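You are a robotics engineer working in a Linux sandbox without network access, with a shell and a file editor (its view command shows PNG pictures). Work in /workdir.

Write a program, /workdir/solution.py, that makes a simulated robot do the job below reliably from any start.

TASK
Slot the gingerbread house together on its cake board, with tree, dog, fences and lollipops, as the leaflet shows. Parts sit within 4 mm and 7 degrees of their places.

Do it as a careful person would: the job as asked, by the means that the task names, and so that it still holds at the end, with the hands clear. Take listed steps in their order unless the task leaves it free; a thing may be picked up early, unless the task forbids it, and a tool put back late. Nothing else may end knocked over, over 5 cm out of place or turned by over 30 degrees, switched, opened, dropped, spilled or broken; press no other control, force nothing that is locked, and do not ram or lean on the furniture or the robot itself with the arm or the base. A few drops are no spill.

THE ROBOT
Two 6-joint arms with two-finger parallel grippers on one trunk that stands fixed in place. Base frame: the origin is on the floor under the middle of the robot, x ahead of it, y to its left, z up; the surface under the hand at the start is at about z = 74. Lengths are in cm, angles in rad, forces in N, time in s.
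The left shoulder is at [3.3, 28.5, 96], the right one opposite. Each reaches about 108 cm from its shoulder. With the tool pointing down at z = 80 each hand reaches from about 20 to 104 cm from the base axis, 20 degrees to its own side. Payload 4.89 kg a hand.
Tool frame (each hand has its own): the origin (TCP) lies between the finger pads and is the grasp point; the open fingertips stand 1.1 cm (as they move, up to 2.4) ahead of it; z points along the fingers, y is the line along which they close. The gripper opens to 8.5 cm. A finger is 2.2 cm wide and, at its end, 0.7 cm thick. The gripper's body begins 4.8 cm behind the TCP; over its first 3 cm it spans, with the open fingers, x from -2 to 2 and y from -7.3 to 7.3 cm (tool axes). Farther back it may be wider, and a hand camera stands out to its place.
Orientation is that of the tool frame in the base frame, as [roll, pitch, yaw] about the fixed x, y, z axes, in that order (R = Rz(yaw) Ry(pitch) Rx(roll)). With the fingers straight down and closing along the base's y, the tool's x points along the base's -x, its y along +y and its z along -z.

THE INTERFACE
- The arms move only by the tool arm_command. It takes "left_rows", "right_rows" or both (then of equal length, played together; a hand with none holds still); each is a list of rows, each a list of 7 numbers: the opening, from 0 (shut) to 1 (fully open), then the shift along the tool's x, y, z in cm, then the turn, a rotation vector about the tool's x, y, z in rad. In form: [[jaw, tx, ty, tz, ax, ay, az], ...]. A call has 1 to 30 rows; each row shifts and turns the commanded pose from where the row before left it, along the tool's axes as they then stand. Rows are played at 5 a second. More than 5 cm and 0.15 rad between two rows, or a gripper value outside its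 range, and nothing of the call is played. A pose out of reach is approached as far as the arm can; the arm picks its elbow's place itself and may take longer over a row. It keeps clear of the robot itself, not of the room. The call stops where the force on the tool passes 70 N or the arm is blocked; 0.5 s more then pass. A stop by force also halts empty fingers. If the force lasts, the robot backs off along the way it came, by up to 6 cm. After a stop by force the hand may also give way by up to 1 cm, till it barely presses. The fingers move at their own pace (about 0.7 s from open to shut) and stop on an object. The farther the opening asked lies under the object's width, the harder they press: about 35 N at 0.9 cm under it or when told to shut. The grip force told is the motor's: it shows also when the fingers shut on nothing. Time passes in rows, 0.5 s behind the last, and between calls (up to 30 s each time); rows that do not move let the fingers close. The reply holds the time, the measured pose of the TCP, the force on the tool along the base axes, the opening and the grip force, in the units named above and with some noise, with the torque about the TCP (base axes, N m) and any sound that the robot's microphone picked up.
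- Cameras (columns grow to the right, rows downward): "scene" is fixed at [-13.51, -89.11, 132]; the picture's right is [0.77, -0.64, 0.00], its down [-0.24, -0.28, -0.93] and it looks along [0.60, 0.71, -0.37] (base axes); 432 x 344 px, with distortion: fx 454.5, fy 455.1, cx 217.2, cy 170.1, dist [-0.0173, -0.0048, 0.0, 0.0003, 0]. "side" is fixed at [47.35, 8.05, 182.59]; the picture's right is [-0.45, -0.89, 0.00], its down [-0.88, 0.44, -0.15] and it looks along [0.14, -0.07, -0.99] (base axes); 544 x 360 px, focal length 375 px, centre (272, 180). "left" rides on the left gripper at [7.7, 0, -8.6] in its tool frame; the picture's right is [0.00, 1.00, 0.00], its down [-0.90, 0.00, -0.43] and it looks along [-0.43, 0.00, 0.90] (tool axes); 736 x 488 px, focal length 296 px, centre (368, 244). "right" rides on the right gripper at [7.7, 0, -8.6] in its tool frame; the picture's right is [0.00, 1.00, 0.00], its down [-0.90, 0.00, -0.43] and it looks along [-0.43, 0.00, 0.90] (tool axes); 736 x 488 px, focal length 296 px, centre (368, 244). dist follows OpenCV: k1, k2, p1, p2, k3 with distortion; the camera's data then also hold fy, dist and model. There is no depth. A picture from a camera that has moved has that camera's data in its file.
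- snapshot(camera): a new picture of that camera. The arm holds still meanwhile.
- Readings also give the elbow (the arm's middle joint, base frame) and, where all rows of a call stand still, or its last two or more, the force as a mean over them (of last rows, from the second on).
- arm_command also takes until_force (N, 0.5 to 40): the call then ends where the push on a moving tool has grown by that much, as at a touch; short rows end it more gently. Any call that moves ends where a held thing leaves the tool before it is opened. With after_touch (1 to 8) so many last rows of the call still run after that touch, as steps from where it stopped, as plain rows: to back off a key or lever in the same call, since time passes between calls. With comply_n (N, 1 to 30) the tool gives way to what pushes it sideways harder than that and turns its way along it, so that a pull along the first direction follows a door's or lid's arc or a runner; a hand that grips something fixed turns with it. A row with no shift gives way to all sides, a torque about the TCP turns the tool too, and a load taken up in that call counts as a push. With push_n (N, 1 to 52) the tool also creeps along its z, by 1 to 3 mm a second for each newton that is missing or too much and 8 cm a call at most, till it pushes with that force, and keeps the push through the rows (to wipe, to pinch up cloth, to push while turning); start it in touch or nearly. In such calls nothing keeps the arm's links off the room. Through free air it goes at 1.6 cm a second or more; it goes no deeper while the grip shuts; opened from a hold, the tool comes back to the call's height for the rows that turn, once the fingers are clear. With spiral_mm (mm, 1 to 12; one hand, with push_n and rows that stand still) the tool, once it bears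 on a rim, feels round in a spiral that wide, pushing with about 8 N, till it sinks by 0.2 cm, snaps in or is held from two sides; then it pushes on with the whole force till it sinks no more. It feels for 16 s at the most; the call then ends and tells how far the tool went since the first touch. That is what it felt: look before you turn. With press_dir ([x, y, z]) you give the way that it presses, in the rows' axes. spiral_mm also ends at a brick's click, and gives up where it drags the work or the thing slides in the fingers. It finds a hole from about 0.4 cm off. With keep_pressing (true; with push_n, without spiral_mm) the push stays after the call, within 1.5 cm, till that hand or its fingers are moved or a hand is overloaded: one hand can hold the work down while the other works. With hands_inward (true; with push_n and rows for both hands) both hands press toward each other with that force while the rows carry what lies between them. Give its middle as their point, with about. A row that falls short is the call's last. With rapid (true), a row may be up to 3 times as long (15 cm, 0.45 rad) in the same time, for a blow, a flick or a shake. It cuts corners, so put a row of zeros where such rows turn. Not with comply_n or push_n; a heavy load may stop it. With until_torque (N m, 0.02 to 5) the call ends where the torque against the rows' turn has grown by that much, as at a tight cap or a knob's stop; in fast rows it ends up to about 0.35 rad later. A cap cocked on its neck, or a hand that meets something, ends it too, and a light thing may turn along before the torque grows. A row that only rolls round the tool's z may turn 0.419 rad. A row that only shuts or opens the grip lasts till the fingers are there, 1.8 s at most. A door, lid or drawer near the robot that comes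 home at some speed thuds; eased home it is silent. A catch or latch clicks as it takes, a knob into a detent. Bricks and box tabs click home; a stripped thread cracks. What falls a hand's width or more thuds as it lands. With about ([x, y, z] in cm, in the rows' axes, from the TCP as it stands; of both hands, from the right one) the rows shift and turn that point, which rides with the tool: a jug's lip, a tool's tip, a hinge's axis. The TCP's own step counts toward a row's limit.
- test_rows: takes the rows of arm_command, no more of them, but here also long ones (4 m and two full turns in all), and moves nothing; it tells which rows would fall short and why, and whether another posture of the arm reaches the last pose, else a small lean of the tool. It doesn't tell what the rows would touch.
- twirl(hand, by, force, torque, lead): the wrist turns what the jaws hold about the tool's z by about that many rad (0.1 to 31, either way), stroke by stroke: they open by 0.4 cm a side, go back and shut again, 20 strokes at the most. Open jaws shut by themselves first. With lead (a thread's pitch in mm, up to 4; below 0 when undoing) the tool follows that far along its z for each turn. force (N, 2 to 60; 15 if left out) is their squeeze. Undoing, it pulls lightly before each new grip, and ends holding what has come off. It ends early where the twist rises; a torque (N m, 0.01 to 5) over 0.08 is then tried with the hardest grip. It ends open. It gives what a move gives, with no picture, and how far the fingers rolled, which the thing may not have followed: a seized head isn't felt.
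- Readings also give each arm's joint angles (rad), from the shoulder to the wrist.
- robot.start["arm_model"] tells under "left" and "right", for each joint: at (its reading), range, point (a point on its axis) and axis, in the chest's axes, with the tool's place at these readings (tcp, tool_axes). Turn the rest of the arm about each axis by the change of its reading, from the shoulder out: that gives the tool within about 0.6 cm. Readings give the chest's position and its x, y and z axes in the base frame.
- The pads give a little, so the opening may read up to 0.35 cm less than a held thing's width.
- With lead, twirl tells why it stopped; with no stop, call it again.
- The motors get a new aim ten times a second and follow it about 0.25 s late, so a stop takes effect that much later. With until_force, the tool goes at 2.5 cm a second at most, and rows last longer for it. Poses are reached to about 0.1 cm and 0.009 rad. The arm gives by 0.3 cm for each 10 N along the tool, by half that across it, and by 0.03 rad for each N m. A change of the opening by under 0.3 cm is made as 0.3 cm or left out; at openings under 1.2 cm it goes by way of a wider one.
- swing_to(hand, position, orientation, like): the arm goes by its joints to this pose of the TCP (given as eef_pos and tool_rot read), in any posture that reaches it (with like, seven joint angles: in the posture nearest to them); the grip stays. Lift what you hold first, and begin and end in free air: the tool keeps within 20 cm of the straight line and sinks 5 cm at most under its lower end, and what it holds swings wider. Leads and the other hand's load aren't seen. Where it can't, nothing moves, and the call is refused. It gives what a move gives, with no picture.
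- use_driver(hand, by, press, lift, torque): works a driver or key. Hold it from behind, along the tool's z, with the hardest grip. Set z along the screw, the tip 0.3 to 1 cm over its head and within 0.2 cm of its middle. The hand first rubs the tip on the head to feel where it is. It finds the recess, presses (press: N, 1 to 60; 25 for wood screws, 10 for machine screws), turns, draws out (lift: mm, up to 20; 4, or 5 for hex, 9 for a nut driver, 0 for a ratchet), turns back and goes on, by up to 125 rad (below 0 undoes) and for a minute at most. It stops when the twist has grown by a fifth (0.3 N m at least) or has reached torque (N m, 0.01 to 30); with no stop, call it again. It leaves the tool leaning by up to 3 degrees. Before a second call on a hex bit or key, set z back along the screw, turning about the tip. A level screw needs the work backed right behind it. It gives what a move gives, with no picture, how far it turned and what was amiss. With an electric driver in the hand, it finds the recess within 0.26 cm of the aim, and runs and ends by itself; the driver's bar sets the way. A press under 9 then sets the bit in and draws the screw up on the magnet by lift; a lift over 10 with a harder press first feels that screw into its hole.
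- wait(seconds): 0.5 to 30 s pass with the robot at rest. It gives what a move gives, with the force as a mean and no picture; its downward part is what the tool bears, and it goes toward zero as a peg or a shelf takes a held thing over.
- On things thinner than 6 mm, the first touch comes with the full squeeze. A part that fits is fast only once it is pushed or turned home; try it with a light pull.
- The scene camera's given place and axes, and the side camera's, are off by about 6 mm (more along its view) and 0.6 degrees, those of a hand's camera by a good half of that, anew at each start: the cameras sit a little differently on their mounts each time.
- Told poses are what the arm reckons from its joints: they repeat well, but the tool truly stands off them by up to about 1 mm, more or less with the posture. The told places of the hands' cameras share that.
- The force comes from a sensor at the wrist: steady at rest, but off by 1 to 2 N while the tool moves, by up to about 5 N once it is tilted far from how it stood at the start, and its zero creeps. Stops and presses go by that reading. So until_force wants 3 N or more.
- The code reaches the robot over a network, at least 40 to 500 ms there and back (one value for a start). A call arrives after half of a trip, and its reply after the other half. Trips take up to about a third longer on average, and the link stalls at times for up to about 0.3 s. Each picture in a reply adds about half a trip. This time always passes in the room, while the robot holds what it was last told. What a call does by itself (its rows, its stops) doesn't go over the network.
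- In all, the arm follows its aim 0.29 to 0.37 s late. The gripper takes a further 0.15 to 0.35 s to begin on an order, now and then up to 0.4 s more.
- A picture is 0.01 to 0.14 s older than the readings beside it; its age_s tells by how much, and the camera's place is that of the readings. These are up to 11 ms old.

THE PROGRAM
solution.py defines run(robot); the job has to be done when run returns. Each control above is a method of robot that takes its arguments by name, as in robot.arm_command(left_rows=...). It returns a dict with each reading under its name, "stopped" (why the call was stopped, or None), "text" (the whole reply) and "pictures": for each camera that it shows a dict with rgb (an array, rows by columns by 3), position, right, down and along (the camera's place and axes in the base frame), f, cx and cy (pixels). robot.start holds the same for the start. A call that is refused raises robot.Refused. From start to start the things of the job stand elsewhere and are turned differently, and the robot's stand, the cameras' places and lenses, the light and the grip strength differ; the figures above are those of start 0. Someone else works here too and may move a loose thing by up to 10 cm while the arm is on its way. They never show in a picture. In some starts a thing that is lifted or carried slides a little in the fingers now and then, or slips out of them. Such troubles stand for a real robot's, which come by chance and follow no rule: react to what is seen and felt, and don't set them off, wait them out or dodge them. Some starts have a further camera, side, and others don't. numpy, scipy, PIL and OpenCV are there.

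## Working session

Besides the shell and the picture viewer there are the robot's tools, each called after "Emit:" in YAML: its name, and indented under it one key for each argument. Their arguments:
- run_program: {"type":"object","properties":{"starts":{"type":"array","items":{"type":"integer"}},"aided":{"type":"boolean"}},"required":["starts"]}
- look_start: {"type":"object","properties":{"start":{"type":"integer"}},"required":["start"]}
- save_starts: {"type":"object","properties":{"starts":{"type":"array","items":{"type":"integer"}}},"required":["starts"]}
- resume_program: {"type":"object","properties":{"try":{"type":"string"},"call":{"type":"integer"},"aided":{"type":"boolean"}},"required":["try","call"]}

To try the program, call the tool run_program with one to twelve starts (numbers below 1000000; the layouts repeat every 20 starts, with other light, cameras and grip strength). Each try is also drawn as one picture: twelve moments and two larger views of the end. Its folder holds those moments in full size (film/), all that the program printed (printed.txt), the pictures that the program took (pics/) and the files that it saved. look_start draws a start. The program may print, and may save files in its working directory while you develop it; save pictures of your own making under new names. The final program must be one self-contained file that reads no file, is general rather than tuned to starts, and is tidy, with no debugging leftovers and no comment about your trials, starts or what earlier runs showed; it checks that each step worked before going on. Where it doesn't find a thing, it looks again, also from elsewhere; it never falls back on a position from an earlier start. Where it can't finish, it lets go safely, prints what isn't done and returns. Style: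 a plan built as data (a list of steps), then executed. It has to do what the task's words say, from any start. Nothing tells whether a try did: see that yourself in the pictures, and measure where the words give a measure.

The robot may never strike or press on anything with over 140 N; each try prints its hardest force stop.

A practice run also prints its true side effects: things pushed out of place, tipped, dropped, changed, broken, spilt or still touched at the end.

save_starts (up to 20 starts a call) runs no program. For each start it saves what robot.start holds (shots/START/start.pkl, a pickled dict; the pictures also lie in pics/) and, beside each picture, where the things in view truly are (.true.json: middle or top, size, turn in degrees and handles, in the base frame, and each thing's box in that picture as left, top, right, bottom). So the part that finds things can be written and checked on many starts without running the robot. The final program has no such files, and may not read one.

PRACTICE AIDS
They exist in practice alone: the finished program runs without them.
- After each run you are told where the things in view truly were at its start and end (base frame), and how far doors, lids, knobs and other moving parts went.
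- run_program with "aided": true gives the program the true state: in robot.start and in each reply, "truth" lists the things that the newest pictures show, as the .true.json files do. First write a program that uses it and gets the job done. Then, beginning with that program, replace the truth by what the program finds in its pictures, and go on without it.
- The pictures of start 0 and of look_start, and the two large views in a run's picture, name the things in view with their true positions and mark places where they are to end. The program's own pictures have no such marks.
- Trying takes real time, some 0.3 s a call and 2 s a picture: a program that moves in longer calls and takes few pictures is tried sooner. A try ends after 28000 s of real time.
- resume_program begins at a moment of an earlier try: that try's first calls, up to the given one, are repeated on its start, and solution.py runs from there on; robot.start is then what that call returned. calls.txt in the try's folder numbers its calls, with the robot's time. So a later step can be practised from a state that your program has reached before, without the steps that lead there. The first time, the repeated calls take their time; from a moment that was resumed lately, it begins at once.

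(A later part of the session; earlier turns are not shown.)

```bash
cd /workdir && awk '/carry_out roof/{n++} n>=2{print} /carry_out pointed/{exit}' runs/020_start19/trace.txt | cut -c1-190 | awk '/carry_out forked/{f=1} !f || !/fit /' | head -190
```

```text
[372] carry_out roof panel t=959 cpu=106
[372]  locate roof panel
[377]   fit [75, 76] roof panel 236/251=0.94 [-0.01 0.01 -0.09][-0.2 0.5 -0. ]
[377]   fit [75, 76] roof panel 234/251=0.93 [-0.02 0.01 -0.01][-0. 0. 0.]
[377]   -> [57.1  39.44 75.29] vs truth [-0.    0.04 -0.01] tilt 0
[377]  chain  l/0:w2.0:0.1+0.0 l/34:w2.0:1.0+0.0 cpu 0.2
[381]  has_moved roof panel
[381]   fit [77] roof panel 95/101=0.94 [-0.  -0.04 -0.04][ 0.5 -0.3 0. ]
[381]   -> False
[381]  grasp roof panel left
[384]   pinch True tries 1 err before [ 0.02 -0.35 0.25][ 0.1 0.2 -0. ] moved [ 0.02 0.04 -0.07][-0.1 -0.1 0.1] dF [-1.2  0.7  3.1]
[384]   -> width 2.0 grip 5.8 [-0.3  0.8  3.9]
[385]  chain  l:w2.0:0.0+0.0 l/34:w2.0:1.0+0.0 cpu 0.1
[385]  set_in roof panel
[395]   has_moved cake board
[395]    fit [78, 79, 80] cake board 521/527=0.99 [ 0.01 -0.05 0.02][-0. 0. 0.]
[395]    -> False
[395]   gauge roof panel
[395]    fit [78, 79, 80] roof panel 133/217=0.61 [0.  0.02 0.19][-0. -0.1 -0. ]
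[395]    fit [78, 79, 80] roof panel 133/217=0.61 [0.01 0.02 1.09][-0. -0.1 -0. ]
[395]    fit [78, 79, 80] roof panel 95/186=0.51 [ 0.27 0.11 -0.05][-0.3 -8.2 2.9]
[395]    fit [78, 79, 80] roof panel 130/218=0.60 [ 0.  -0.82 0.19][-0.1 -0.1 -0. ]
[395]    fit [78, 79, 80] roof panel 132/217=0.61 [0.01 0.91 0.19][-0. -0.1 -0. ]
[395]    fit [78, 79, 80] roof panel 136/217=0.63 [ 0.  -0.36 0.23][-12.  -0.1  0. ]
[395]    fit [78, 79, 80] roof panel 66/171=0.39 [ 0.28 -0.11 0.15][ 3.4 -8.9 5.7]
[395]    fit [78, 79, 80] roof panel 123/225=0.55 [-0.  -0.53 -0.63][-11.6  0.  0.2]
[395]    fit [78, 79, 80] roof panel 74/224=0.33 [ 0.03 -0.75 0.26][-9.1 -0.4 1.5]
[395]    fit [78, 79, 80] roof panel 72/203=0.35 [ 0.01 -0.52 0.27][-11.1  0.1  0.4]
[395]    fit [78, 79, 80] roof panel 133/217=0.61 [0.  0.39 0.24][11.9 -0.1 -0. ]
[395]    fit [78, 79, 80] roof panel 135/217=0.62 [0.  0.21 1.12][12. -0.1 -0. ]
[395]    fit [78, 79, 80] roof panel 78/227=0.34 [-0.07 0.52 -0.38][ 7.7 2.3 -1.6]
[395]    fit [78, 79, 80] roof panel 132/217=0.61 [ 0.  -0.45 0.06][11.9 -0.1 -0. ]
[395]    fit [78, 79, 80] roof panel 59/207=0.29 [-0.08 -0.1  0.31][ 4.7 2.1 -3.9]
[395]    fit [78, 79, 80] roof panel 41/172=0.24 [ 0.15 -0.45 -0.1 ][-7.2 -4.4 2.5]
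[395]    fit [78, 79, 80] roof panel 51/174=0.29 [ 0.18 -0.56 0.56][-14.  -4.3  5.1]
[395]    fit [78, 79, 80] roof panel 30/201=0.15 [-0.01 -0.21 -0.36][-3.9 0.2 -1.1]
[395]    fit [78, 79, 80] roof panel 42/214=0.20 [ 0.1 -0.76 -0.06][-12.6 -2.9  5.4]
[395]    fit [78, 79, 80] roof panel 28/178=0.16 [ 0.02 -0.08 -0.12][-2.1 -0.9 -1. ]
[395]    fit [78, 79, 80] roof panel 22/117=0.19 [0.03 0.53 0.04][ 0.3 -0.8 -9.6]
[395]    fit [78, 79, 80] roof panel 26/161=0.16 [0.14 0.27 0.35][ 5.3 -3.6 -0.5]
[395]    fit [78, 79, 80] roof panel 21/185=0.11 [-0.03 -0.09 -0.41][ 5.5 0.8 -5.5]
[395]    fit [78, 79, 80] roof panel 21/161=0.13 [ 0.02 0.16 -0.16][-1.1 -0.7 -2.4]
[395]    fit [78, 79, 80] roof panel 15/133=0.11 [-0.01 -0.03 -0.02][ 3.8 0.3 -8.2]
[395]    -> vs truth [ 0.07  0.01 -0.09] tilt 35
[395]   line_up
[395]    fit [78, 79, 80] roof panel 135/217=0.62 [ 0. 0. -0.][-0. -0.1 0. ] cake board 521/524=0.99 [ 0.01 -0.05 0.01][-0. -0. 0.]
[395]    -> vs truth [ 0.07  0.01 -0.09] tilt 35
[395]   lower roof panel
     0.40 -0.18  1.39 rot [ 0.1  -0.28 -0.02] F [-0.1  0.3  0.2] g 5.4
     0.02 -0.09  1.41 rot [ 0.07  0.35 -0.18] F [-0.2  0.5  0.6] g 5.0
     0.01  0.01  1.43 rot [-0.25 -0.34  0.37] F [-0.2 -0.1  0.4] g 5.7
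     0.05 -0.02  1.37 rot [ 0.    0.35 -0.09] F [0.  0.6 0.3] g 5.5
     0.03 -0.03  1.14 rot [ 0.07  0.35 -0.18] F [-0.3  0.5  0.7] g 4.9
     0.01  0.01  0.81 rot [ 0.07  0.35 -0.18] F [-0.7  0.2  0.4] g 5.6
     0.01 -0.02  0.54 rot [ 0.    0.35 -0.09] F [-0.6 -0.2  0.7] g 5.1
     0.03 -0.01  0.25 rot [ 0.07  0.35 -0.18] F [0.  0.3 0.3] g 5.7
     0.01  0.01 -0.01 rot [ 0.    0.35 -0.09] F [-0.1  0.1  3.7] g 5.3
[412]   gauge roof panel
[412]    fit [81, 82] roof panel 43/59=0.73 [-0.  -0.05 -0.03][ 0.6 -0.2 0.1]
[412]    -> vs truth [ 0.06 -0.   -0.03] tilt 35
[414]   -> True
[418]  fit [83, 84] cake board 438/449=0.98 [-0.01 0.01 -0.01][-0. 0. -0.]
[418]  is_seated roof panel
[418]   fit [83, 84] roof panel 151/156=0.97 [ 0.1  0.07 -0.01][ 0.  0.1 -0.1]
[418]   -> True vs truth [-0.01 -0.05  0.03] tilt 35
[418] carry_out peppermint stick t=1084 cpu=112
[418]  locate peppermint stick
[422]   fit [85, 86] peppermint stick 130/154=0.84 [0.18 0.  0.06][ 1.7 -8.4 1.6]
[422]   fit [85, 86] peppermint stick 125/154=0.81 [-0.  -0.01 0.01][ 0. 0. -0.]
[422]   -> [ 88.8  -28.07  74.71] vs truth [0.   0.03 0.01] tilt 0
[422]  chain  r/5:w1.4:0.1+1.8 r/0:w1.4:0.1+1.7 cpu 4.3
[424]  has_moved peppermint stick
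[424]   fit [87] peppermint stick 66/78=0.85 [ 0.13 -0.15 0.01][-0.1 -0.2 0.9]
[424]   -> False
[424]  grasp peppermint stick right
[431]   pinch True tries 3 err before [ 0.06 0.03 -0.05][-0.2 0.  0. ] moved [0. 0. 0.][ 0. 0. -0.] dF [ 0.2  0.1 -0.1]
[431]   -> width 1.32 grip 5.6 [0.9 0.9 0.7]
[432]  chain  r:w1.4:0.0+0.0 r/0:w1.4:0.1+1.7 cpu 3.2
[432]  set_in peppermint stick
[441]   has_moved cake board
[441]    fit [88, 89, 90] cake board 624/628=0.99 [-0.01 -0.01 -0. ][-0. 0. 0.]
[441]    -> False
[441]   gauge peppermint stick
[441]    fit [88, 89, 90] peppermint stick 109/185=0.59 [ 0.35 -0.26 0.01][ 0.3 -0.5 1.8]
[441]    fit [88, 89, 90] peppermint stick 108/185=0.58 [-0.53 -0.26 0.01][ 0.3 -0.5 1.7]
[441]    fit [88, 89, 90] peppermint stick 106/185=0.57 [ 0.91 -0.25 0.01][ 0.3 -0.6 -2.5]
[441]    fit [88, 89, 90] peppermint stick 100/182=0.55 [ 0.24 -0.58 0.01][ 0.1 -0.7 -1.6]
[441]    fit [88, 89, 90] peppermint stick 107/185=0.58 [0.35 0.58 0.01][ 0.3 -0.6 2.2]
[441]    fit [88, 89, 90] peppermint stick 103/185=0.56 [ 0.6 -0.53 -0.01][ 0.6 0.8 -6.5]
[441]    fit [88, 89, 90] peppermint stick 89/184=0.48 [-0.18 -0.41 0.01][ 0.3 -0.4 -4.5]
[441]    fit [88, 89, 90] peppermint stick 106/183=0.58 [ 1.03 -0.54 0.01][ 0.2 -0.8 -9.4]
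[441]    fit [88, 89, 90] peppermint stick 76/172=0.44 [ 0.48 -0.24 0.03][-0.2 -1.8 -5.9]
[441]    fit [88, 89, 90] peppermint stick 96/186=0.52 [0.4 0.11 0.01][ 0.3 -0.5 -7.8]
[441]    fit [88, 89, 90] peppermint stick 105/185=0.57 [ 0.07 -0.09 0.02][ 0.3 -0.9 9.7]
[441]    fit [88, 89, 90] peppermint stick 113/184=0.61 [-0.51 -0.03 0.01][ 0.2 -0.3 11.8]
[441]    fit [88, 89, 90] peppermint stick 92/185=0.50 [0.48 0.05 0.01][ 0.3 -0.5 3.8]
[441]    fit [88, 89, 90] peppermint stick 113/184=0.61 [ 0.44 -0.73 0. ][ 0.3 -0.1 10.5]
[441]    fit [88, 89, 90] peppermint stick 82/187=0.44 [ 0.22 -0.07 0.01][ 0.2 -0.8 11.8]
[441]    fit [88, 89, 90] peppermint stick 70/175=0.40 [ 0.46 -0.58 0.03][ -0.3 -1.7 -14.9]
[441]    fit [88, 89, 90] peppermint stick 81/177=0.46 [-0.05 -0.62 0. ][ 0.4 -0.1 -15.1]
[441]    fit [88, 89, 90] peppermint stick 74/172=0.43 [ 0.49 0.02 -0.02][-0.3 1. -7.4]
[441]    fit [88, 89, 90] peppermint stick 64/169=0.38 [ 0.77 -0.12 0.01][ 0.3 -0.7 -9.7]
[441]    fit [88, 89, 90] peppermint stick 68/182=0.37 [ 0.59 -0.68 0.02][ 0.1 -1.1 -13.6]
[441]    fit [88, 89, 90] peppermint stick 76/183=0.42 [-0.41 -0.06 0.01][ 0.4 -0.8 12.5]
[441]    fit [88, 89, 90] peppermint stick 58/166=0.35 [-0.04 -0.23 0.02][ 0.7 -1.3 2.2]
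[441]    fit [88, 89, 90] peppermint stick 62/179=0.35 [0.01 0.24 0.02][ 0.3 -1.2 7.4]
[441]    fit [88, 89, 90] peppermint stick 69/178=0.39 [-0.35 0.26 0.02][ 0.5 -1.5 11. ]
[441]    fit [88, 89, 90] peppermint stick 70/179=0.39 [-0.01 0.93 0.02][ 0.9 -1.3 8.7]
[441]    -> vs truth [-0.13  0.16 -0.16] tilt 98
[441]   line_up
[441]    fit [88, 89, 90] peppermint stick 110/186=0.59 [ 0. -0. 0.][-0.1 -0.1 -0.1] cake board 611/615=0.99 [ 0.  -0.01 0.01][0. 0. 0.]
[441]    -> vs truth [-0.14  0.16 -0.16] tilt 98
[441]   lower peppermint stick
    -0.98 -0.00 -0.03 rot [0.25 0.19 0.23] F [-0.2 -0.5 -0.2] g 5.3
    -0.92  0.01 -0.01 rot [-0.16 -0.21 -0.05] F [-0.4  0.1  0.1] g 5.0
    -0.65  0.02  0.01 rot [-0.16 -0.21 -0.05] F [-0.6 -0.   0.1] g 4.4
    -0.33  0.01  0.00 rot [-0.16 -0.21 -0.05] F [-0.4 -0.1  0.1] g 4.8
    -0.03  0.02 -0.01 rot [-0.16 -0.21 -0.05] F [-0.7 -0.  -0. ] g 4.9
     0.25  0.03 -0.01 rot [-0.16 -0.21 -0.05] F [-1.1  0.1  0.1] g 5.1
[453]   gauge peppermint stick
[453]    fit [91, 92] peppermint stick 85/112=0.76 [ 0.05 -0.06 0.01][ 0. -0.5 1.9]
[453]    -> vs truth [-0.15  0.29 -0.21] tilt 94
[455]   -> True
[459]  fit [93, 94] cake board 218/227=0.96 [-0.03 0.01 -0. ][-0. -0. -0.]
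[459]  is_seated peppermint stick
[459]   fit [93, 94] peppermint stick 102/122=0.84 [ 0.24 0.22 -0.01][0.1 0.1 0.1]
[459]   -> False vs truth [-0.11  0.25  0.1 ] tilt 95
[461]  fit [93, 94, 95] cake board 455/466=0.98 [ 0.02 -0.02 0. ][-0. -0. -0.]
[461]  is_seated peppermint stick
[461]   fit [93, 94, 95] peppermint stick 164/199=0.82 [ 0.22 0.22 -0.02][0.1 0. 0.2]
[461]   -> False vs truth [-0.13  0.26  0.1 ] tilt 95
[464]  fit [93, 94, 95, 96] cake board 644/658=0.98 [-0. 0. 0.][-0. 0. -0.]
[464]  is_seated peppermint stick
[464]   fit [93, 94, 95, 96] peppermint stick 206/261=0.79 [ 0.22 0.2 -0.03][ 0. -1.5 0.2]
[464]   -> False vs truth [-0.13  0.26  0.1 ] tilt 95
[464]  recover
[464]  locate peppermint stick
[468]   fit [97, 98] peppermint stick 106/122=0.87 [ 0.22 0.24 -0.05][ 0.1 -0.4 0.1]
[468]   -> [65.59  3.25 89.19] vs truth [-0.01  0.05 -0.11] tilt 95
[468]  chain  l/15:w1.4:0.6+1.7 l/14:w1.4:0.6+1.5 cpu 8.1
[472]  has_moved peppermint stick
[472]   fit [99] peppermint stick 62/78=0.79 [-0.04 -0.02 0.03][-0.2 -0. -0.1]
[472]   -> False
[472]  grasp peppermint stick left
[475]   pinch True tries 1 err before [-0.12 0.15 0.32][0.1 0. 0. ] moved [-0.06 0.  -0.02][-0. 0. -0.] dF [-0.3 -0.4  2.5]
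[475]   -> width 1.35 grip 3.2 [-0.4  1.   3.6]
[476]  chain  l:w1.4:0.0+0.0 l/14:w1.4:0.6+1.5 cpu 3.0
[476]  set_in peppermint stick
[486]   has_moved cake board
[486]    fit [100, 101, 102] cake board 533/534=1.00 [ 0.03 -0.01 0.01][0. 0. 0.]
[486]    -> False
[486]   gauge peppermint stick
[486]    fit [100, 101, 102] peppermint stick 95/168=0.57 [-0.29 -0.33 -0.01][ 0.  0.7 -0.1]
[486]    fit [100, 101, 102] peppermint stick 93/166=0.56 [-1.02 -0.57 -0.03][0.3 1.4 1.4]
[486]    fit [100, 101, 102] peppermint stick 92/168=0.55 [ 0.48 -0.09 -0.01][-0.  0.5 -1.2]
[486]    fit [100, 101, 102] peppermint stick 76/162=0.47 [-0.02 0.5 -0.06][0.5 2.8 5.9]
[486]    fit [100, 101, 102] peppermint stick 86/166=0.52 [ 0.02 -0.42 -0.03][-0.1 1.4 -1.3]
[486]    fit [100, 101, 102] peppermint stick 96/167=0.57 [-0.29 -0.14 -0.01][-0.1 0.4 10. ]
[486]    fit [100, 101, 102] peppermint stick 98/164=0.60 [-0.93 -0.43 -0.02][-0. 1. 11.]
[486]    fit [100, 101, 102] peppermint stick 85/165=0.52 [ 0.19 0.17 -0.02][0.2 0.9 6.7]
[486]    fit [100, 101, 102] peppermint stick 97/168=0.58 [-0.47 0.62 -0.02][ 0.1 1.3 13. ]
[486]    fit [100, 101, 102] peppermint stick 76/168=0.45 [ 0.02 0.7 -0.03][ 0.1 1.5 12.3]
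[486]    fit [100, 101, 102] peppermint stick 76/162=0.47 [ 0.04 -0.57 -0.06][ 0.7 2.8 -6. ]
[486]    fit [100, 101, 102] peppermint stick 78/162=0.48 [-0.83 -0.63 -0.06][ 0.7 2.8 -5.7]
[486]    fit [100, 101, 102] peppermint stick 99/168=0.59 [ 0.47 -0.42 -0.02][ 0.1  0.9 -11.7]
[486]    fit [100, 101, 102] peppermint stick 75/162=0.46 [-0.01 0.31 -0.06][ 0.7 2.8 -5.8]
[486]    fit [100, 101, 102] peppermint stick 61/169=0.36 [ 0.07 -0.24 -0.03][ 0.6 1.3 -7.2]
[486]    fit [100, 101, 102] peppermint stick 41/139=0.29 [ 0.26 0.31 -0.11][-0.9 6.  2.3]
[486]    fit [100, 101, 102] peppermint stick 56/146=0.38 [-0.15 -0.16 -0.08][-1.6 4.5 5.6]
[486]    fit [100, 101, 102] peppermint stick 77/166=0.46 [-0.08 0.31 0.06][-0.7 -2.6 14.2]
[486]    fit [100, 101, 102] peppermint stick 50/156=0.32 [-0.14 0.97 -0.02][-0.3 1.4 7.1]
[486]    fit [100, 101, 102] peppermint stick 55/154=0.36 [-0.54 -0.96 0.06][-0.9 -2.6 7. ]
[486]    fit [100, 101, 102] peppermint stick 72/161=0.45 [-0.13 -0.81 -0.06][ 1.1  2.7 -18.9]
[486]    fit [100, 101, 102] peppermint stick 65/149=0.44 [-0.4 -0.83 -0.11][ 1.5  5.2 -11.5]
[486]    fit [100, 101, 102] peppermint stick 49/176=0.28 [-0.46 0.31 0.03][ 0.6 -1.5 0.6]
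[486]    fit [100, 101, 102] peppermint stick 77/162=0.48 [-0.04 0.07 -0.06][ 1.  2.6 -19.7]
[486]    fit [100, 101, 102] peppermint stick 62/171=0.36 [ 0.2 -0.05 -0.02][ 0.7  1.1 -14.8]
[486]    -> vs truth [-0.06  0.24  0.04] tilt 94
[486]   line_up
[486]    fit [100, 101, 102] peppermint stick 93/168=0.55 [-0.01 0.  -0. ][-0.  0.4 -0. ] cake board 545/545=1.00 [ 0.02 -0.  0. ][0. 0. 0.]
[486]    -> vs truth [-0.05  0.24  0.05] tilt 94
[486]   lower peppermint stick
    -0.57  0.17 -0.20 rot [ 0.14 -0.1   0.01] F [ 0.  -0.1  0.1] g 3.7
    -0.86  0.04 -0.03 rot [-0.31 -0.1  -0.05] F [-0.   0.5  0.1] g 3.7
    -0.93  0.03  0.01 rot [ 0.14 -0.1  -0.05] F [-0.4 -0.4 -0.1] g 3.1
    -1.00  0.01 -0.02 rot [ 0.14 -0.1  -0.05] F [-0.2 -0.4 -0.3] g 2.7
    -0.70  0.03  0.01 rot [ 0.14 -0.1  -0.05] F [ 0.2 -0.   0.4] g 3.3
    -0.40  0.03  0.01 rot [ 0.14 -0.1  -0.05] F [0.1 0.1 0.4] g 2.9
    -0.10  0.03 -0.00 rot [ 0.14 -0.1  -0.05] F [-0.5  0.5 -0.3] g 3.4
     0.11 -0.01 -0.06 rot [0.18 0.18 0.06] F [-3.6  0.2 -1.3] g 3.5
```

```bash
cd /workdir && for r in runs/019_* runs/020_*; do echo -n "${r#runs/}: "; grep -A2 -E "is_seated peppermint" $r/trace.txt | grep -E "fit|->" | head -2 | sed 's/.*stick//; s/.*->//' | tr '\n' ' '; echo; done; awk '/carry_out peppermint/{f=1} f{print} /carry_out pointed/{exit}' runs/020_start19/trace.txt | grep -v "fit " | cut -c1-190 | tail -n +52 | head -120
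```

```text
019_start1:  108/122=0.89 [-0.07 0.06 -0.03][-0.1 -0.3 0.2]  True vs truth [-0.03  0.05  0.13] tilt 9 
019_start12: 
019_start2:  126/153=0.82 [ 0.06 -0.02 0. ][ 0.  0.9 -0. ]  True vs truth [0.   0.03 0.09] tilt 27 
019_start3:  110/122=0.90 [ 0.03 -0.  -0.07][-0. -0.5 0.1]  True vs truth [0.03 0.09 0.12] tilt 18 
019_start4:  109/137=0.80 [ 0.1 -0.06 0. ][-0.  0.1 0.1]  True vs truth [ 0.01 -0.07  0.14] tilt 8 
019_start5:  125/153=0.82 [-0.03 0.06 0.08][ 0.1 0.3 -0.1]  True vs truth [-0.02 -0.08  0.09] tilt 5 
020_start10: 
020_start12:  136/153=0.89 [ 0.06 -0.03 0.02][0.1 1. 0. ]  True vs truth [-0.02 -0.    0.09] tilt 9 
020_start13:  128/154=0.83 [-0.05 0.1 -0.07][0.1 1.6 0.1]  True vs truth [0.05 0.05 0.14] tilt 91 
020_start15:  122/152=0.80 [-0.01 -0.06 -0.07][ 0.1 -0.6 -0. ]  True vs truth [-0.07  0.01  0.11] tilt 9 
020_start19:  102/122=0.84 [ 0.24 0.22 -0.01][0.1 0.1 0.1]  False vs truth [-0.11  0.25  0.1 ] tilt 95 
020_start2:  134/154=0.87 [ 0.06 0.04 -0. ][ 0.1 1.9 -0. ]  True vs truth [-0.03 -0.07  0.1 ] tilt 13 
020_start4:  115/152=0.76 [ 0.07 -0.08 -0.01][ 0.1 -1.4 -0. ]  True vs truth [-0.08 -0.04  0.14] tilt 9 
020_start8:  85/122=0.70 [-0.05 -0.01 0.02][-0.1 -0.2 -0.4]  True vs truth [0.02 0.07 0.14] tilt 12 
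    -0.57  0.17 -0.20 rot [ 0.14 -0.1   0.01] F [ 0.  -0.1  0.1] g 3.7
    -0.86  0.04 -0.03 rot [-0.31 -0.1  -0.05] F [-0.   0.5  0.1] g 3.7
    -0.93  0.03  0.01 rot [ 0.14 -0.1  -0.05] F [-0.4 -0.4 -0.1] g 3.1
    -1.00  0.01 -0.02 rot [ 0.14 -0.1  -0.05] F [-0.2 -0.4 -0.3] g 2.7
    -0.70  0.03  0.01 rot [ 0.14 -0.1  -0.05] F [ 0.2 -0.   0.4] g 3.3
    -0.40  0.03  0.01 rot [ 0.14 -0.1  -0.05] F [0.1 0.1 0.4] g 2.9
    -0.10  0.03 -0.00 rot [ 0.14 -0.1  -0.05] F [-0.5  0.5 -0.3] g 3.4
     0.11 -0.01 -0.06 rot [0.18 0.18 0.06] F [-3.6  0.2 -1.3] g 3.5
[501]   gauge peppermint stick
[501]    -> vs truth [-0.    0.09 -0.03] tilt 96
[503]   -> True
[509]  is_seated peppermint stick
[509]   -> True vs truth [-0.01  0.12  0.1 ] tilt 98
[509] carry_out forked tree half t=1346 cpu=144
[509]  locate forked tree half
[509]   hunt forked tree half
[520]    has_moved cake board
[520]     -> False
[520]    has_moved garden rack
[520]     -> False
[520]    has_moved house rack
[520]     -> False
[520]    find_part forked tree half
[520]     -> True vs truth [-20.68  85.15  -1.26] tilt 0
[525]   hunt forked tree half
[537]    has_moved cake board
[537]     -> False
[537]    has_moved garden rack
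[537]     -> False
[537]    has_moved house rack
[537]     -> False
[537]    find_part forked tree half
[537]     -> False vs truth [-20.68  85.15  -1.26] tilt 0
[555]    has_moved cake board
[555]     -> False
[555]    has_moved garden rack
[555]     -> False
[555]    has_moved house rack
[555]     -> False
[555]    find_part forked tree half
[555]     -> True vs truth [ 0.    0.05 -0.14] tilt 0
[559]   -> [ 79.47 -16.57  78.6 ] vs truth [-0.03  0.03 -0.1 ] tilt 0
[559]  chain  r/0:w0.7:0.1+0.0 r/0:w0.7:0.7+0.0 cpu 0.2
[565]  has_moved forked tree half
[565]   -> True
[565]  recover
[565]  locate forked tree half
[571]   hunt forked tree half
[583]    has_moved cake board
[583]     -> False
[583]    has_moved garden rack
[583]     -> True
[583]    find_holder garden rack
[583]     -> True
[583]    has_moved house rack
[583]     -> False
[583]    find_part forked tree half
[583]     -> False vs truth [-0.53 -0.97 -0.1 ] tilt 0
[600]    has_moved cake board
[600]     -> False
[600]    has_moved garden rack
[600]     -> False
[600]    has_moved house rack
[600]     -> False
[600]    find_part forked tree half
[600]     -> False vs truth [-0.53 -0.97 -0.1 ] tilt 0
[618]    has_moved cake board
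[618]     -> False
[618]    has_moved garden rack
[618]     -> False
[618]    has_moved house rack
[618]     -> False
[618]    find_part forked tree half
[618]     -> False vs truth [-0.53 -0.97 -0.1 ] tilt 0
[618]    TROUBLE the forked tree half wasn't found
[618]   TROUBLE the forked tree half wasn't found
[618]  recover
[618]  locate forked tree half
[618]   hunt forked tree half
[627]    has_moved cake board
[627]     -> False
[627]    has_moved garden rack
[627]     -> False
[627]    has_moved house rack
[627]     -> False
[627]    find_part forked tree half
[627]     -> False vs truth [-0.53 -0.97 -0.1 ] tilt 0
[643]    has_moved cake board
[643]     -> False
[643]    has_moved garden rack
[643]     -> False
[643]    has_moved house rack
[643]     -> False
[643]    find_part forked tree half
[643]     -> False vs truth [-0.53 -0.97 -0.1 ] tilt 0
[661]    has_moved cake board
[661]     -> False
[661]    has_moved garden rack
[661]     -> False
[661]    has_moved house rack
[661]     -> False
[661]    find_part forked tree half
[661]     -> False vs truth [-0.53 -0.97 -0.1 ] tilt 0
[661]    TROUBLE the forked tree half wasn't found
[661]   TROUBLE the forked tree half wasn't found
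[661]  recover
[661]  locate forked tree half
[661]   hunt forked tree half
[670]    has_moved cake board
[670]     -> False
[670]    has_moved garden rack
[670]     -> False
[670]    has_moved house rack
[670]     -> False
[670]    find_part forked tree half
[670]     -> False vs truth [-0.53 -0.97 -0.1 ] tilt 0
[686]    has_moved cake board
[686]     -> False
[686]    has_moved garden rack
[686]     -> False
```

```bash
cd /workdir && awk '/carry_out forked/{f=1} f{print} /carry_out pointed/{exit}' runs/020_start19/trace.txt | grep -E "fit .*forked" | cut -c1-150 | awk 'NR>0' | grep -n "" | sed -n '1,40p'; grep -E "fit .*(forked|pointed)" runs/020_start19/trace.txt | head -12 | cut -c1-150
```

```text
1:[520]     fit [107, 108, 109, 110] forked tree half 0/274=0.00 [0. 0. 0.][0. 0. 0.]
2:[520]     fit [107, 108, 109, 110] forked tree half 59/105=0.56 [-0.08 -0.45 -0.12][ 7.5 6.1 48.4]
3:[520]     fit [107, 108, 109, 110] forked tree half 57/105=0.54 [-0.07 -0.13 -0.07][ 9.4 3.2 39.1]
4:[520]     fit [107, 108, 109, 110] forked tree half 60/104=0.58 [-0.06 -0.31 -0.02][ 7.1 4.7 40.1]
5:[520]     fit [107, 108, 109, 110] forked tree half 74/107=0.69 [ 0.68 -1.63 -0.47][-10.1 -2.8 32. ]
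6:[520]     fit [107, 108, 109, 110] forked tree half 51/107=0.48 [0.41 0.  0.1 ][ 0. -1.8 0. ]
7:[520]     fit [107, 108, 109, 110] forked tree half 44/99=0.44 [ 0.17 -0.11 -0.29][-4.1 -2.3 0.8]
8:[520]     fit [107, 108, 109, 110] forked tree half 45/102=0.44 [-0.11 -0.38 -0.41][-7.1 4.3 6. ]
9:[520]     fit [107, 108, 109, 110] forked tree half 76/107=0.71 [ 0.38 -1.73 0.04][-14.3 -3.2 26.7]
10:[520]     fit [107, 108, 109, 110] forked tree half 59/107=0.55 [-0.42 0.  -0.1 ][-0.  2.4 0. ]
11:[520]     fit [107, 108, 109, 110] forked tree half 44/96=0.46 [ 0.49 -0.57 -0.66][-7.9 -3.2 4.7]
12:[525]   fit [111, 112] forked tree half 0/240=0.00 [-0. 0. 0.][ 0. -0. -0.]
13:[525]   fit [111, 112] forked tree half 0/239=0.00 [-0. 0. 0.][ 0. -0. 0.]
14:[537]     fit [113, 114, 115, 116] forked tree half 43/92=0.47 [ 0.26 -0.04 0.17][-2.2 1.2 -1.7]
15:[537]     fit [113, 114, 115, 116] forked tree half 37/87=0.43 [0.38 0.06 0.05][-0.7 -0.6 -0.9]
16:[537]     fit [113, 114, 115, 116] forked tree half 40/90=0.44 [ 0.53 0.06 -0.14][-0.5 -1.8 -0.5]
17:[537]     fit [113, 114, 115, 116] forked tree half 43/93=0.46 [ 0.72 0.1 -0.26][ 1.2 -8.7 0.3]
18:[537]     fit [113, 114, 115, 116] forked tree half 38/97=0.39 [ 0.79 0.02 -0.54][-0.4 -6.9 -1.3]
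19:[537]     fit [113, 114, 115, 116] forked tree half 37/101=0.37 [0.55 0.11 0.14][ 1.3 -8.4 -0.4]
20:[537]     fit [113, 114, 115, 116] forked tree half 38/87=0.44 [ 0.68 0.06 -0.3 ][-0.9 -4.8 -0.8]
21:[537]     fit [113, 114, 115, 116] forked tree half 36/80=0.45 [ 1.19 1.7 -0.99][ 6.9 -7.3 -17.3]
22:[555]     fit 12 forked tree half 374/470=0.80 [ 0.62 0.01 -0.38][-1.9 -2.3 7. ]
23:[555]     fit 12 forked tree half 381/473=0.81 [ 0.56 -0.73 -0.46][-6. -2.8 -1.9]
24:[555]     fit 12 forked tree half 388/477=0.81 [ 0.26 -0.29 0.28][-1.8 0.3 -3.5]
25:[555]     fit 12 forked tree half 385/474=0.81 [ 0.45 -0.48 -0.9 ][-3.8 -0.8 -2. ]
26:[555]     fit 12 forked tree half 239/402=0.59 [ 1.23 -0.83 -1.87][-6.4 -7.1 2.4]
27:[555]     fit 12 forked tree half 197/435=0.45 [ 0.53 -0.75 -0.36][-7.1 -7.8 3.2]
28:[555]     fit 12 forked tree half 163/545=0.30 [-0.27 0.06 0.04][-1.3 3.5 4.1]
29:[555]     fit 12 forked tree half 182/420=0.43 [ 1.1 -0.19 -1.06][ 1.3 -12.3 -13.4]
30:[559]   fit [125, 126] forked tree half 86/120=0.72 [ 0.04 -0.04 0.04][-0.1 -0.3 -0.9]
31:[565]   fit [127] forked tree half 18/60=0.30 [0.06 0.37 0.03][-0.4 -0.3 3.2]
32:[571]   fit [128, 129] forked tree half 17/153=0.11 [-0.04 -0.35 0.13][-3.8 2.4 -7.7]
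33:[583]     fit [130, 131, 132, 133] forked tree half 75/210=0.36 [-0.98 0.34 -0.01][-13.2  7.4 -35.9]
34:[583]     fit [130, 131, 132, 133] forked tree half 55/200=0.28 [ 0.42 0.28 -0.46][ 1.4 0.1 -3.4]
35:[583]     fit [130, 131, 132, 133] forked tree half 47/186=0.25 [ 0.29 0.02 -0.25][ 1.3 0.9 -6. ]
36:[583]     fit [130, 131, 132, 133] forked tree half 39/200=0.20 [ 0.33 -0.46 -0.28][-1.5 -0.6 -0.8]
37:[583]     fit [130, 131, 132, 133] forked tree half 35/108=0.32 [ 0.73 -0.  0.02][-0. -5.8 -0.2]
38:[583]     fit [130, 131, 132, 133] forked tree half 35/107=0.33 [ 0.05 0.03 -0.26][ 0.7 -7.2 -0.8]
39:[583]     fit [130, 131, 132, 133] forked tree half 49/102=0.48 [-0.12 -0.03 -0.27][ 1. -6.1 -0.4]
40:[583]     fit [130, 131, 132, 133] forked tree half 33/107=0.31 [ 0.11 -0.02 -0.3 ][ 0.1 -5.6 -0.1]
[45]   fit 20 forked tree half 0/606=0.00 [0. 0. 0.][ 0. -0. 0.]
[45]   fit 20 forked tree half 80/243=0.33 [0.58 0.03 0.03][ 0.4 -4.7 -4.2]
[45]   fit 20 forked tree half 70/227=0.31 [0.62 0.84 0.31][ 8.7 -1.4 -6. ]
[45]   fit 20 forked tree half 86/284=0.30 [-1.1 -2.89 0.63][-28.  2.3 -9.1]
[45]   fit 20 forked tree half 75/294=0.26 [-0.25 -2.45 0.63][-23.9  2.1  0.3]
[45]   fit 20 forked tree half 43/221=0.19 [ 0.68 0.02 -0.41][ -1. -12.7 -0.2]
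[45]   fit 20 forked tree half 57/241=0.24 [0.46 1.46 0.09][13.9 -5.2 -2.2]
[45]   fit 20 forked tree half 55/248=0.22 [ 0.82 -0.4  0.25][-5.9 -9.4 2.8]
[45]   fit 20 forked tree half 49/236=0.21 [ 1.01 -0.76 0.4 ][-8.3 -9.6 9.6]
[45]   fit 20 pointed tree half 3/1132=0.00 [ 0.  -0.09 -0. ][-3.3 -0.1 -0.2]
[45]   fit 20 pointed tree half 65/217=0.30 [-0.85 -0.06 0.53][ 2.1 8.1 -1. ]
[45]   fit 20 pointed tree half 50/237=0.21 [ 1.1  0.16 -0.59][ 0.7 -4.1 -0.3]
```

View /workdir/runs/020_start19/film.png

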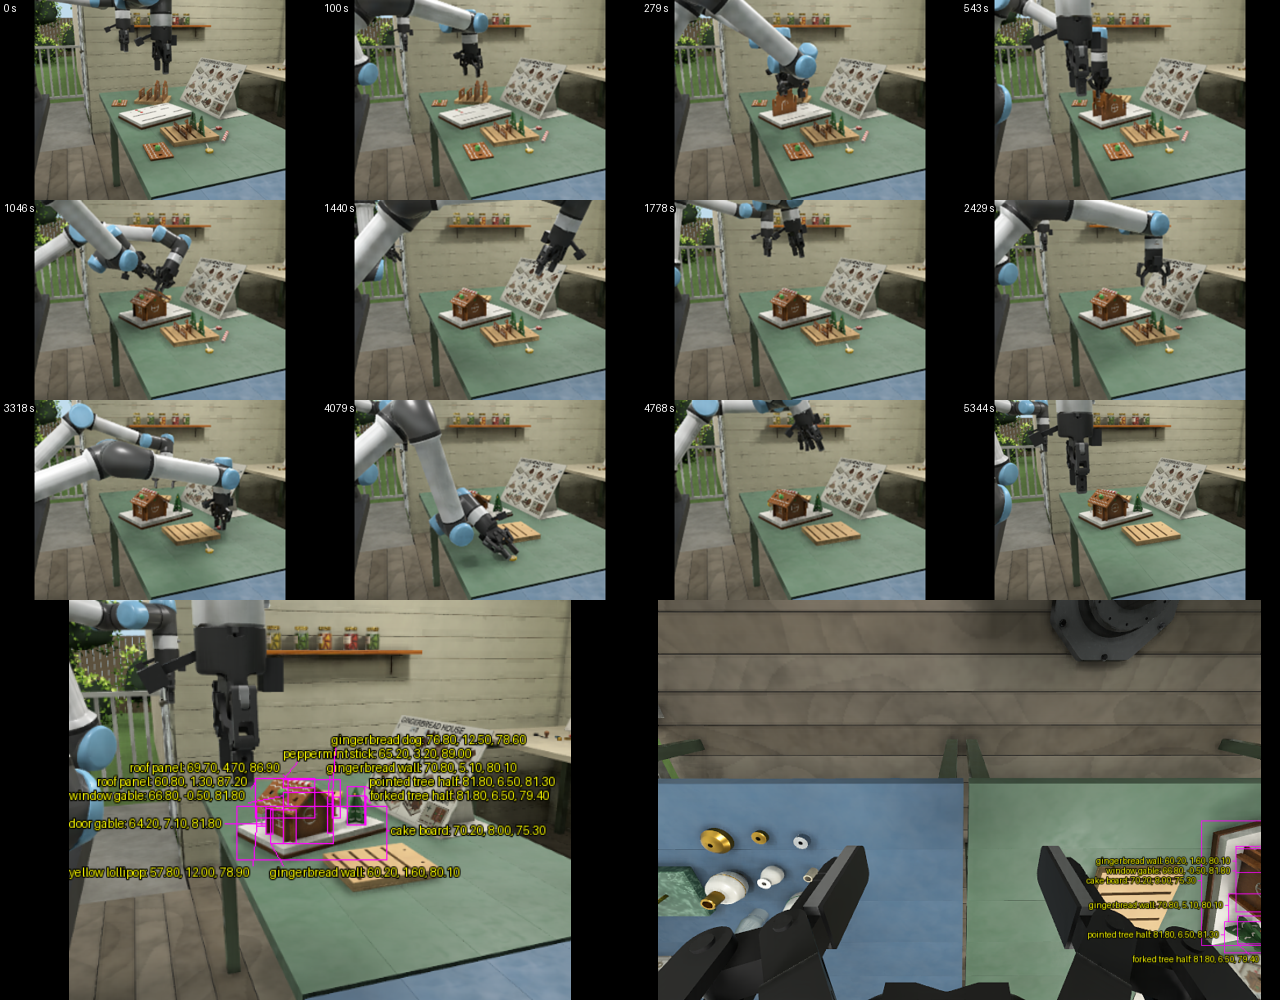

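```bash
cd /workdir && awk '/carry_out door/{exit} {print}' runs/020_start19/trace.txt | cut -c1-170 | grep -vE "fit .*(tree half)" | sed -n '14,70p'; cat src/c_vision.py | sed -n 1,140p
```

```text
[18]  fit 10  345/390=0.88 [0.09 0.28 0.04][0. 0. 1.2]
[18]  fit 10  346/390=0.89 [3.09 0.28 0.04][0. 0. 1.2]
[18]  fit 10  346/390=0.89 [6.08 0.28 0.04][0. 0. 1.2]
[18]  fit 10  345/390=0.88 [-2.91 0.28 0.04][0. 0. 1.2]
[45]  fit 20 cake board 7749/7779=1.00 [-0.07 -0.12 -0.01][-0. -0. 0.]
[45]  fit 20 cake board 8202/8236=1.00 [0.  0.  0.01][ 0. -0. -0.]
[45]  find_holder garden rack
[45]   fit 20 garden rack 3126/4432=0.71 [-0.04 0.11 -0.04][0. 0. 0.7]
[45]   -> True
[45]  find_holder house rack
[45]   fit 20 house rack 1447/1763=0.82 [-0.32 0.09 -0.03][-0.  0.1 -0.5]
[45]   -> True
[45]  find_part door gable
[45]   fit 20 door gable 466/516=0.90 [-0.13 0.02 -0. ][ 0.3 -0.1 -0.2]
[45]   -> True vs truth [ 0.   -0.01 -0.03] tilt 0
[45]  find_part window gable
[45]   fit 20 window gable 740/794=0.93 [-0.13 -0.04 -0. ][-0. -0. -0.2]
[45]   -> True vs truth [-0.06 -0.02 -0.03] tilt 0
[45]  find_part wall
[45]   fit 20 wall 599/714=0.84 [-0.15 0.03 -0. ][ 0.4 0.3 -0.1]
[45]   -> True vs truth [ 0.06  0.01 -0.03] tilt 0
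[45]  find_part wall
[45]   fit 20 wall 704/817=0.86 [-0.09 0.  -0. ][-0.1 0.1 0.2]
[45]   -> True vs truth [-0.02 -0.01 -0.02] tilt 0
[45]  find_part forked tree half
[45]   -> False vs truth [-8.01 -7.76 -0.04] tilt 0
[45]  find_part pointed tree half
[45]   -> False vs truth [-8.    7.84 -0.04] tilt 0
[45]  find_part dog
[45]   fit 20 dog 423/887=0.48 [-0.15 0.03 -0.01][-0.7 3.4 -1.9]
[45]   fit 20 dog 629/798=0.79 [ 0.04 -0.01 0. ][-0.3 0.1 0.4]
[45]   -> True vs truth [-0.   -0.    0.01] tilt 0
[45]  find_part fence
[45]   fit 20 fence 3/526=0.01 [-0.19 0.4 -0. ][2. 1.2 9.2]
[45]   fit 20 fence 165/707=0.23 [0.82 1.14 0.51][14.5 -3.9 -2.9]
[45]   fit 20 fence 199/703=0.28 [ 0.32 -0.  -0.02][-0. -1.8 -0. ]
[45]   fit 20 fence 378/702=0.54 [ 1.17 -0.17 -0.14][16.3 2.3 -1.5]
[45]   fit 20 fence 352/699=0.50 [ 0.02 -0.  -0.05][-0.  0.9 0. ]
[45]   fit 20 fence 380/702=0.54 [ 1.2 -0.28 -0.1 ][16.3 1.5 -3.2]
[45]   fit 20 fence 354/699=0.51 [ 0.01 -0.  -0.05][-0.  1.1 0. ]
[45]   fit 20 fence 374/703=0.53 [ 1.2 -0.35 -0.09][16.9 1.5 -4.1]
[45]   fit 20 fence 353/699=0.51 [ 0.02 -0.  -0.04][-0.  1.1 0. ]
[45]   fit 20 fence 261/585=0.45 [ 0.84 0.42 -0.03][ 7.1 3.1 -5.4]
[45]   fit 20 fence 253/587=0.43 [ 0.76 0.49 -0.17][14.5 3.8 -6.3]
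[45]   fit 20 fence 260/585=0.44 [ 0.71 0.39 -0.15][ 8.5 5.6 -6.9]
[45]   fit 20 fence 279/582=0.48 [ 0.02 0.1 -0.54][ 1. 19.8 -7.9]
[45]   -> False vs truth [7.99 0.04 0.01] tilt 0
[45]  find_part fence
[45]   fit 20 fence 0/671=0.00 [0. 0. 0.][ 0. 0. -0.]
[45]   fit 20 fence 165/707=0.23 [0.82 1.14 0.51][14.5 -3.9 -2.9]
[45]   fit 20 fence 199/703=0.28 [ 0.32 -0.  -0.02][-0. -1.8 -0. ]
[45]   fit 20 fence 380/702=0.54 [ 1.2 -0.28 -0.1 ][16.3 1.5 -3.2]
[45]   fit 20 fence 354/699=0.51 [ 0.01 -0.  -0.05][-0.  1.1 0. ]
[45]   fit 20 fence 374/702=0.53 [ 1.1 -0.2 -0.16][17.3 2.7 -1.3]
[45]   fit 20 fence 353/699=0.51 [ 0.02 -0.  -0.04][-0.  0.8 0. ]
[45]   fit 20 fence 374/703=0.53 [ 1.2 -0.35 -0.09][16.9 1.5 -4.1]
[45]   fit 20 fence 353/699=0.51 [ 0.02 -0.  -0.04][-0.  1.1 0. ]


# --------------------------------------------------------------- pictures

# For each tone, boxes of hue (degrees), saturation and brightness as a multiple of the table's.
WHITE = ((-99, 399), (-1, 0.11), (0.85, 9))
TONES = {
    "biscuit": [((14, 31), (0.15, 2), (0.1, 9))],
    "wood": [((31, 64), (0.27, 0.64), (0.35, 9))],
    "fir": [((76, 140), (0.30, 2), (0.1, 1.6))],
    "white": [WHITE],
    "red": [((-30, 13), (0.22, 2), (0.2, 9))],
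    "yellow": [((41, 66), (0.36, 2), (0.5, 9)), ((38, 66), (0.58, 2), (0.1, 9))],
    "stem": [((-99, 399), (-1, 0.11), (0.7, 9)), ((15, 80), (-1, 0.22), (0.7, 9)), ((175, 260), (-1, 0.25), (0.6, 9))],
    "mint": [WHITE, ((-30, 16), (0.05, 2), (0.3, 9))],
    "paper": [((-99, 399), (-1, 0.10), (0.6, 9)), ((0, 80), (-1, 0.16), (0.8, 9))],
    "table": [((92, 155), (0.11, 0.29), (0.25, 1.7))],
}
SOFTNESS = np.float32([2.5, 0.035, 0.15])
TABLE_COLOUR = np.float32([0.866, 1.07, 0.882])
CONTRASTS = np.float32([[1, 0, 0.12], [-1, -0.7, 0.22], [0, 0.7, 0.06]])
GAMMA = 2.2


def shades(colours):
    """Hue, saturation and brightness of balanced colours."""
    result = cv2.cvtColor(np.float32(colours).reshape(1, -1, 3), cv2.COLOR_RGB2HSV).reshape(colours.shape)
    result[..., 0] = (result[..., 0] + 60) % 360 - 60
    return result


def likeness(shade, tone):
    """How well shades match a tone, from 0 to 1."""
    within = [(np.minimum(shade - low, high - shade) / SOFTNESS).min(-1)
              for low, high in np.float32(TONES[tone]).transpose(0, 2, 1)]
    return np.clip(0.5 + np.max(within, 0) / 2, 0, 1)


@dataclass(eq=False)
class Mount:
    """Where a camera sits in its tool frame, by how much that may be off, and its colour gains."""
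    pose: np.ndarray
    margin: float = 0.9
    gains: np.ndarray = None

    def balance(self, pictures):
        """Sets the gains so that the green table in these pictures gets its own colour."""
        colours = np.vstack([np.float32(rgb[::4, ::4]).reshape(-1, 3) for rgb in pictures])
        hue, saturation, brightness = shades(colours).T
        green = (np.abs(hue - 125) < 45) & (np.abs(saturation - 0.2) < 0.1) & (brightness > 60)
        self.gains = TABLE_COLOUR / (np.median(colours[green], 0) if green.any() else 130 * TABLE_COLOUR)


class View:
    """One picture of a hand camera, with the state of both hands at that moment."""

    def __init__(self, hand, picture, tools, openings, mount):
        self.hand, self.tools, self.openings, self.mount = hand, tools, openings, mount
        self.focal, self.centre = picture["f"], np.array([picture["cx"], picture["cy"]]) - 0.5
        self.rgb = np.asarray(picture["rgb"])
        self.size = np.array(self.rgb.shape[1::-1])
        self.error = np.eye(4)

    def light(self):
        """The picture in linear light, balanced and a little smoothed."""
        return cv2.GaussianBlur(np.float32((self.rgb + 1.0) * self.mount.gains) ** GAMMA, (0, 0), 0.6)

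    def shade(self):
        return shades(self.light ** (1 / GAMMA))

    @property
    def camera(self):
        return self.tools[self.hand] @ self.error @ self.mount.pose

    def where(self, body):
        """The body's pose in the base frame when the picture was taken."""
        if body.hand is None:
            return body.pose
        tool = self.tools[body.hand] @ (self.error if body.hand == self.hand else np.eye(4))
        return tool * (1, body.squash, 1, 1) @ body.pose

    def pixels(self, seen):
        """Pixels of points that are given in the camera's frame."""
        return seen[..., :2] / np.maximum(seen[..., 2:], 1e-3) * self.focal + self.centre

    def project(self, points):
        return self.pixels(carry(inverse(self.camera), points))

    def rays(self, pixels):
        flat = (np.asarray(pixels, float) - self.centre) / self.focal
        return np.concatenate([flat, np.ones_like(flat[..., :1])], -1) @ self.camera[:3, :3].T

    def on_level(self, pixels, height):
        rays, eye = self.rays(pixels), self.camera[:3, 3]
        return eye + rays * (height - eye[2]) / np.minimum(rays[..., 2:], -1e-3)

    def framed(self, pixels, border=3):
        return ((pixels > border) & (pixels < self.size - 1 - border)).all(-1)

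    def grippers(self):
        return [Body(gripper(self.openings[hand], self.mount.margin if hand == self.hand else 0.25), np.eye(4),
                     hand=hand) for hand in self.tools]

    def cast(self, rays, bodies):
        """For each ray from the camera, its run to the first body that it meets and the tone there."""
        run, tones = np.full(len(rays), np.inf), np.full(len(rays), "table", "U8")
        directions = unit(rays)
        for body in bodies:
            into = inverse(self.where(body))
            eye, local = carry(into, self.camera[:3, 3]), rays @ into[:3, :3].T
            ahead = body.solid.middle - eye
            beside = ahead @ ahead - np.maximum(directions @ into[:3, :3].T @ ahead, 0) ** 2
            near = np.flatnonzero(beside < body.solid.radius ** 2 + 0.5)
            for prism in body.solid.prisms if len(near) else ():
                hits = prism.first_hit(eye, local[near])
                closer = hits < run[near]
                run[near[closer]], tones[near[closer]] = hits[closer], prism.tone or ""
        return run, tones


def sample(image, pixels, border=cv2.BORDER_REPLICATE):
    return cv2.remap(image, pixels.astype(np.float32), None, cv2.INTER_LINEAR, borderMode=border)


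def visible_edges(view, body, others):
    """Indices of the body's edge points that the view should show against another tone."""
    solid = body.solid
    into_camera = inverse(view.camera) @ view.where(body)
    points, first, second = solid.edges[:, :3], solid.edges[:, 6:9], solid.edges[:, 9:12]
    to_eye = unit(inverse(into_camera)[:3, 3] - points)
    a, b = (first * to_eye).sum(1), (second * to_eye).sum(1)
    crease = solid.edges[:, 12] > 0
    seen = carry(into_camera, points)
    index = np.flatnonzero(np.where(crease, a > 0.15, (a > 0) != (b > 0)) & (seen[:, 2] > 2)
                           & view.framed(view.pixels(seen), 5))
    if not len(index):
        return index
    blockers = [other for other in others if other is not body] + view.grippers()
```

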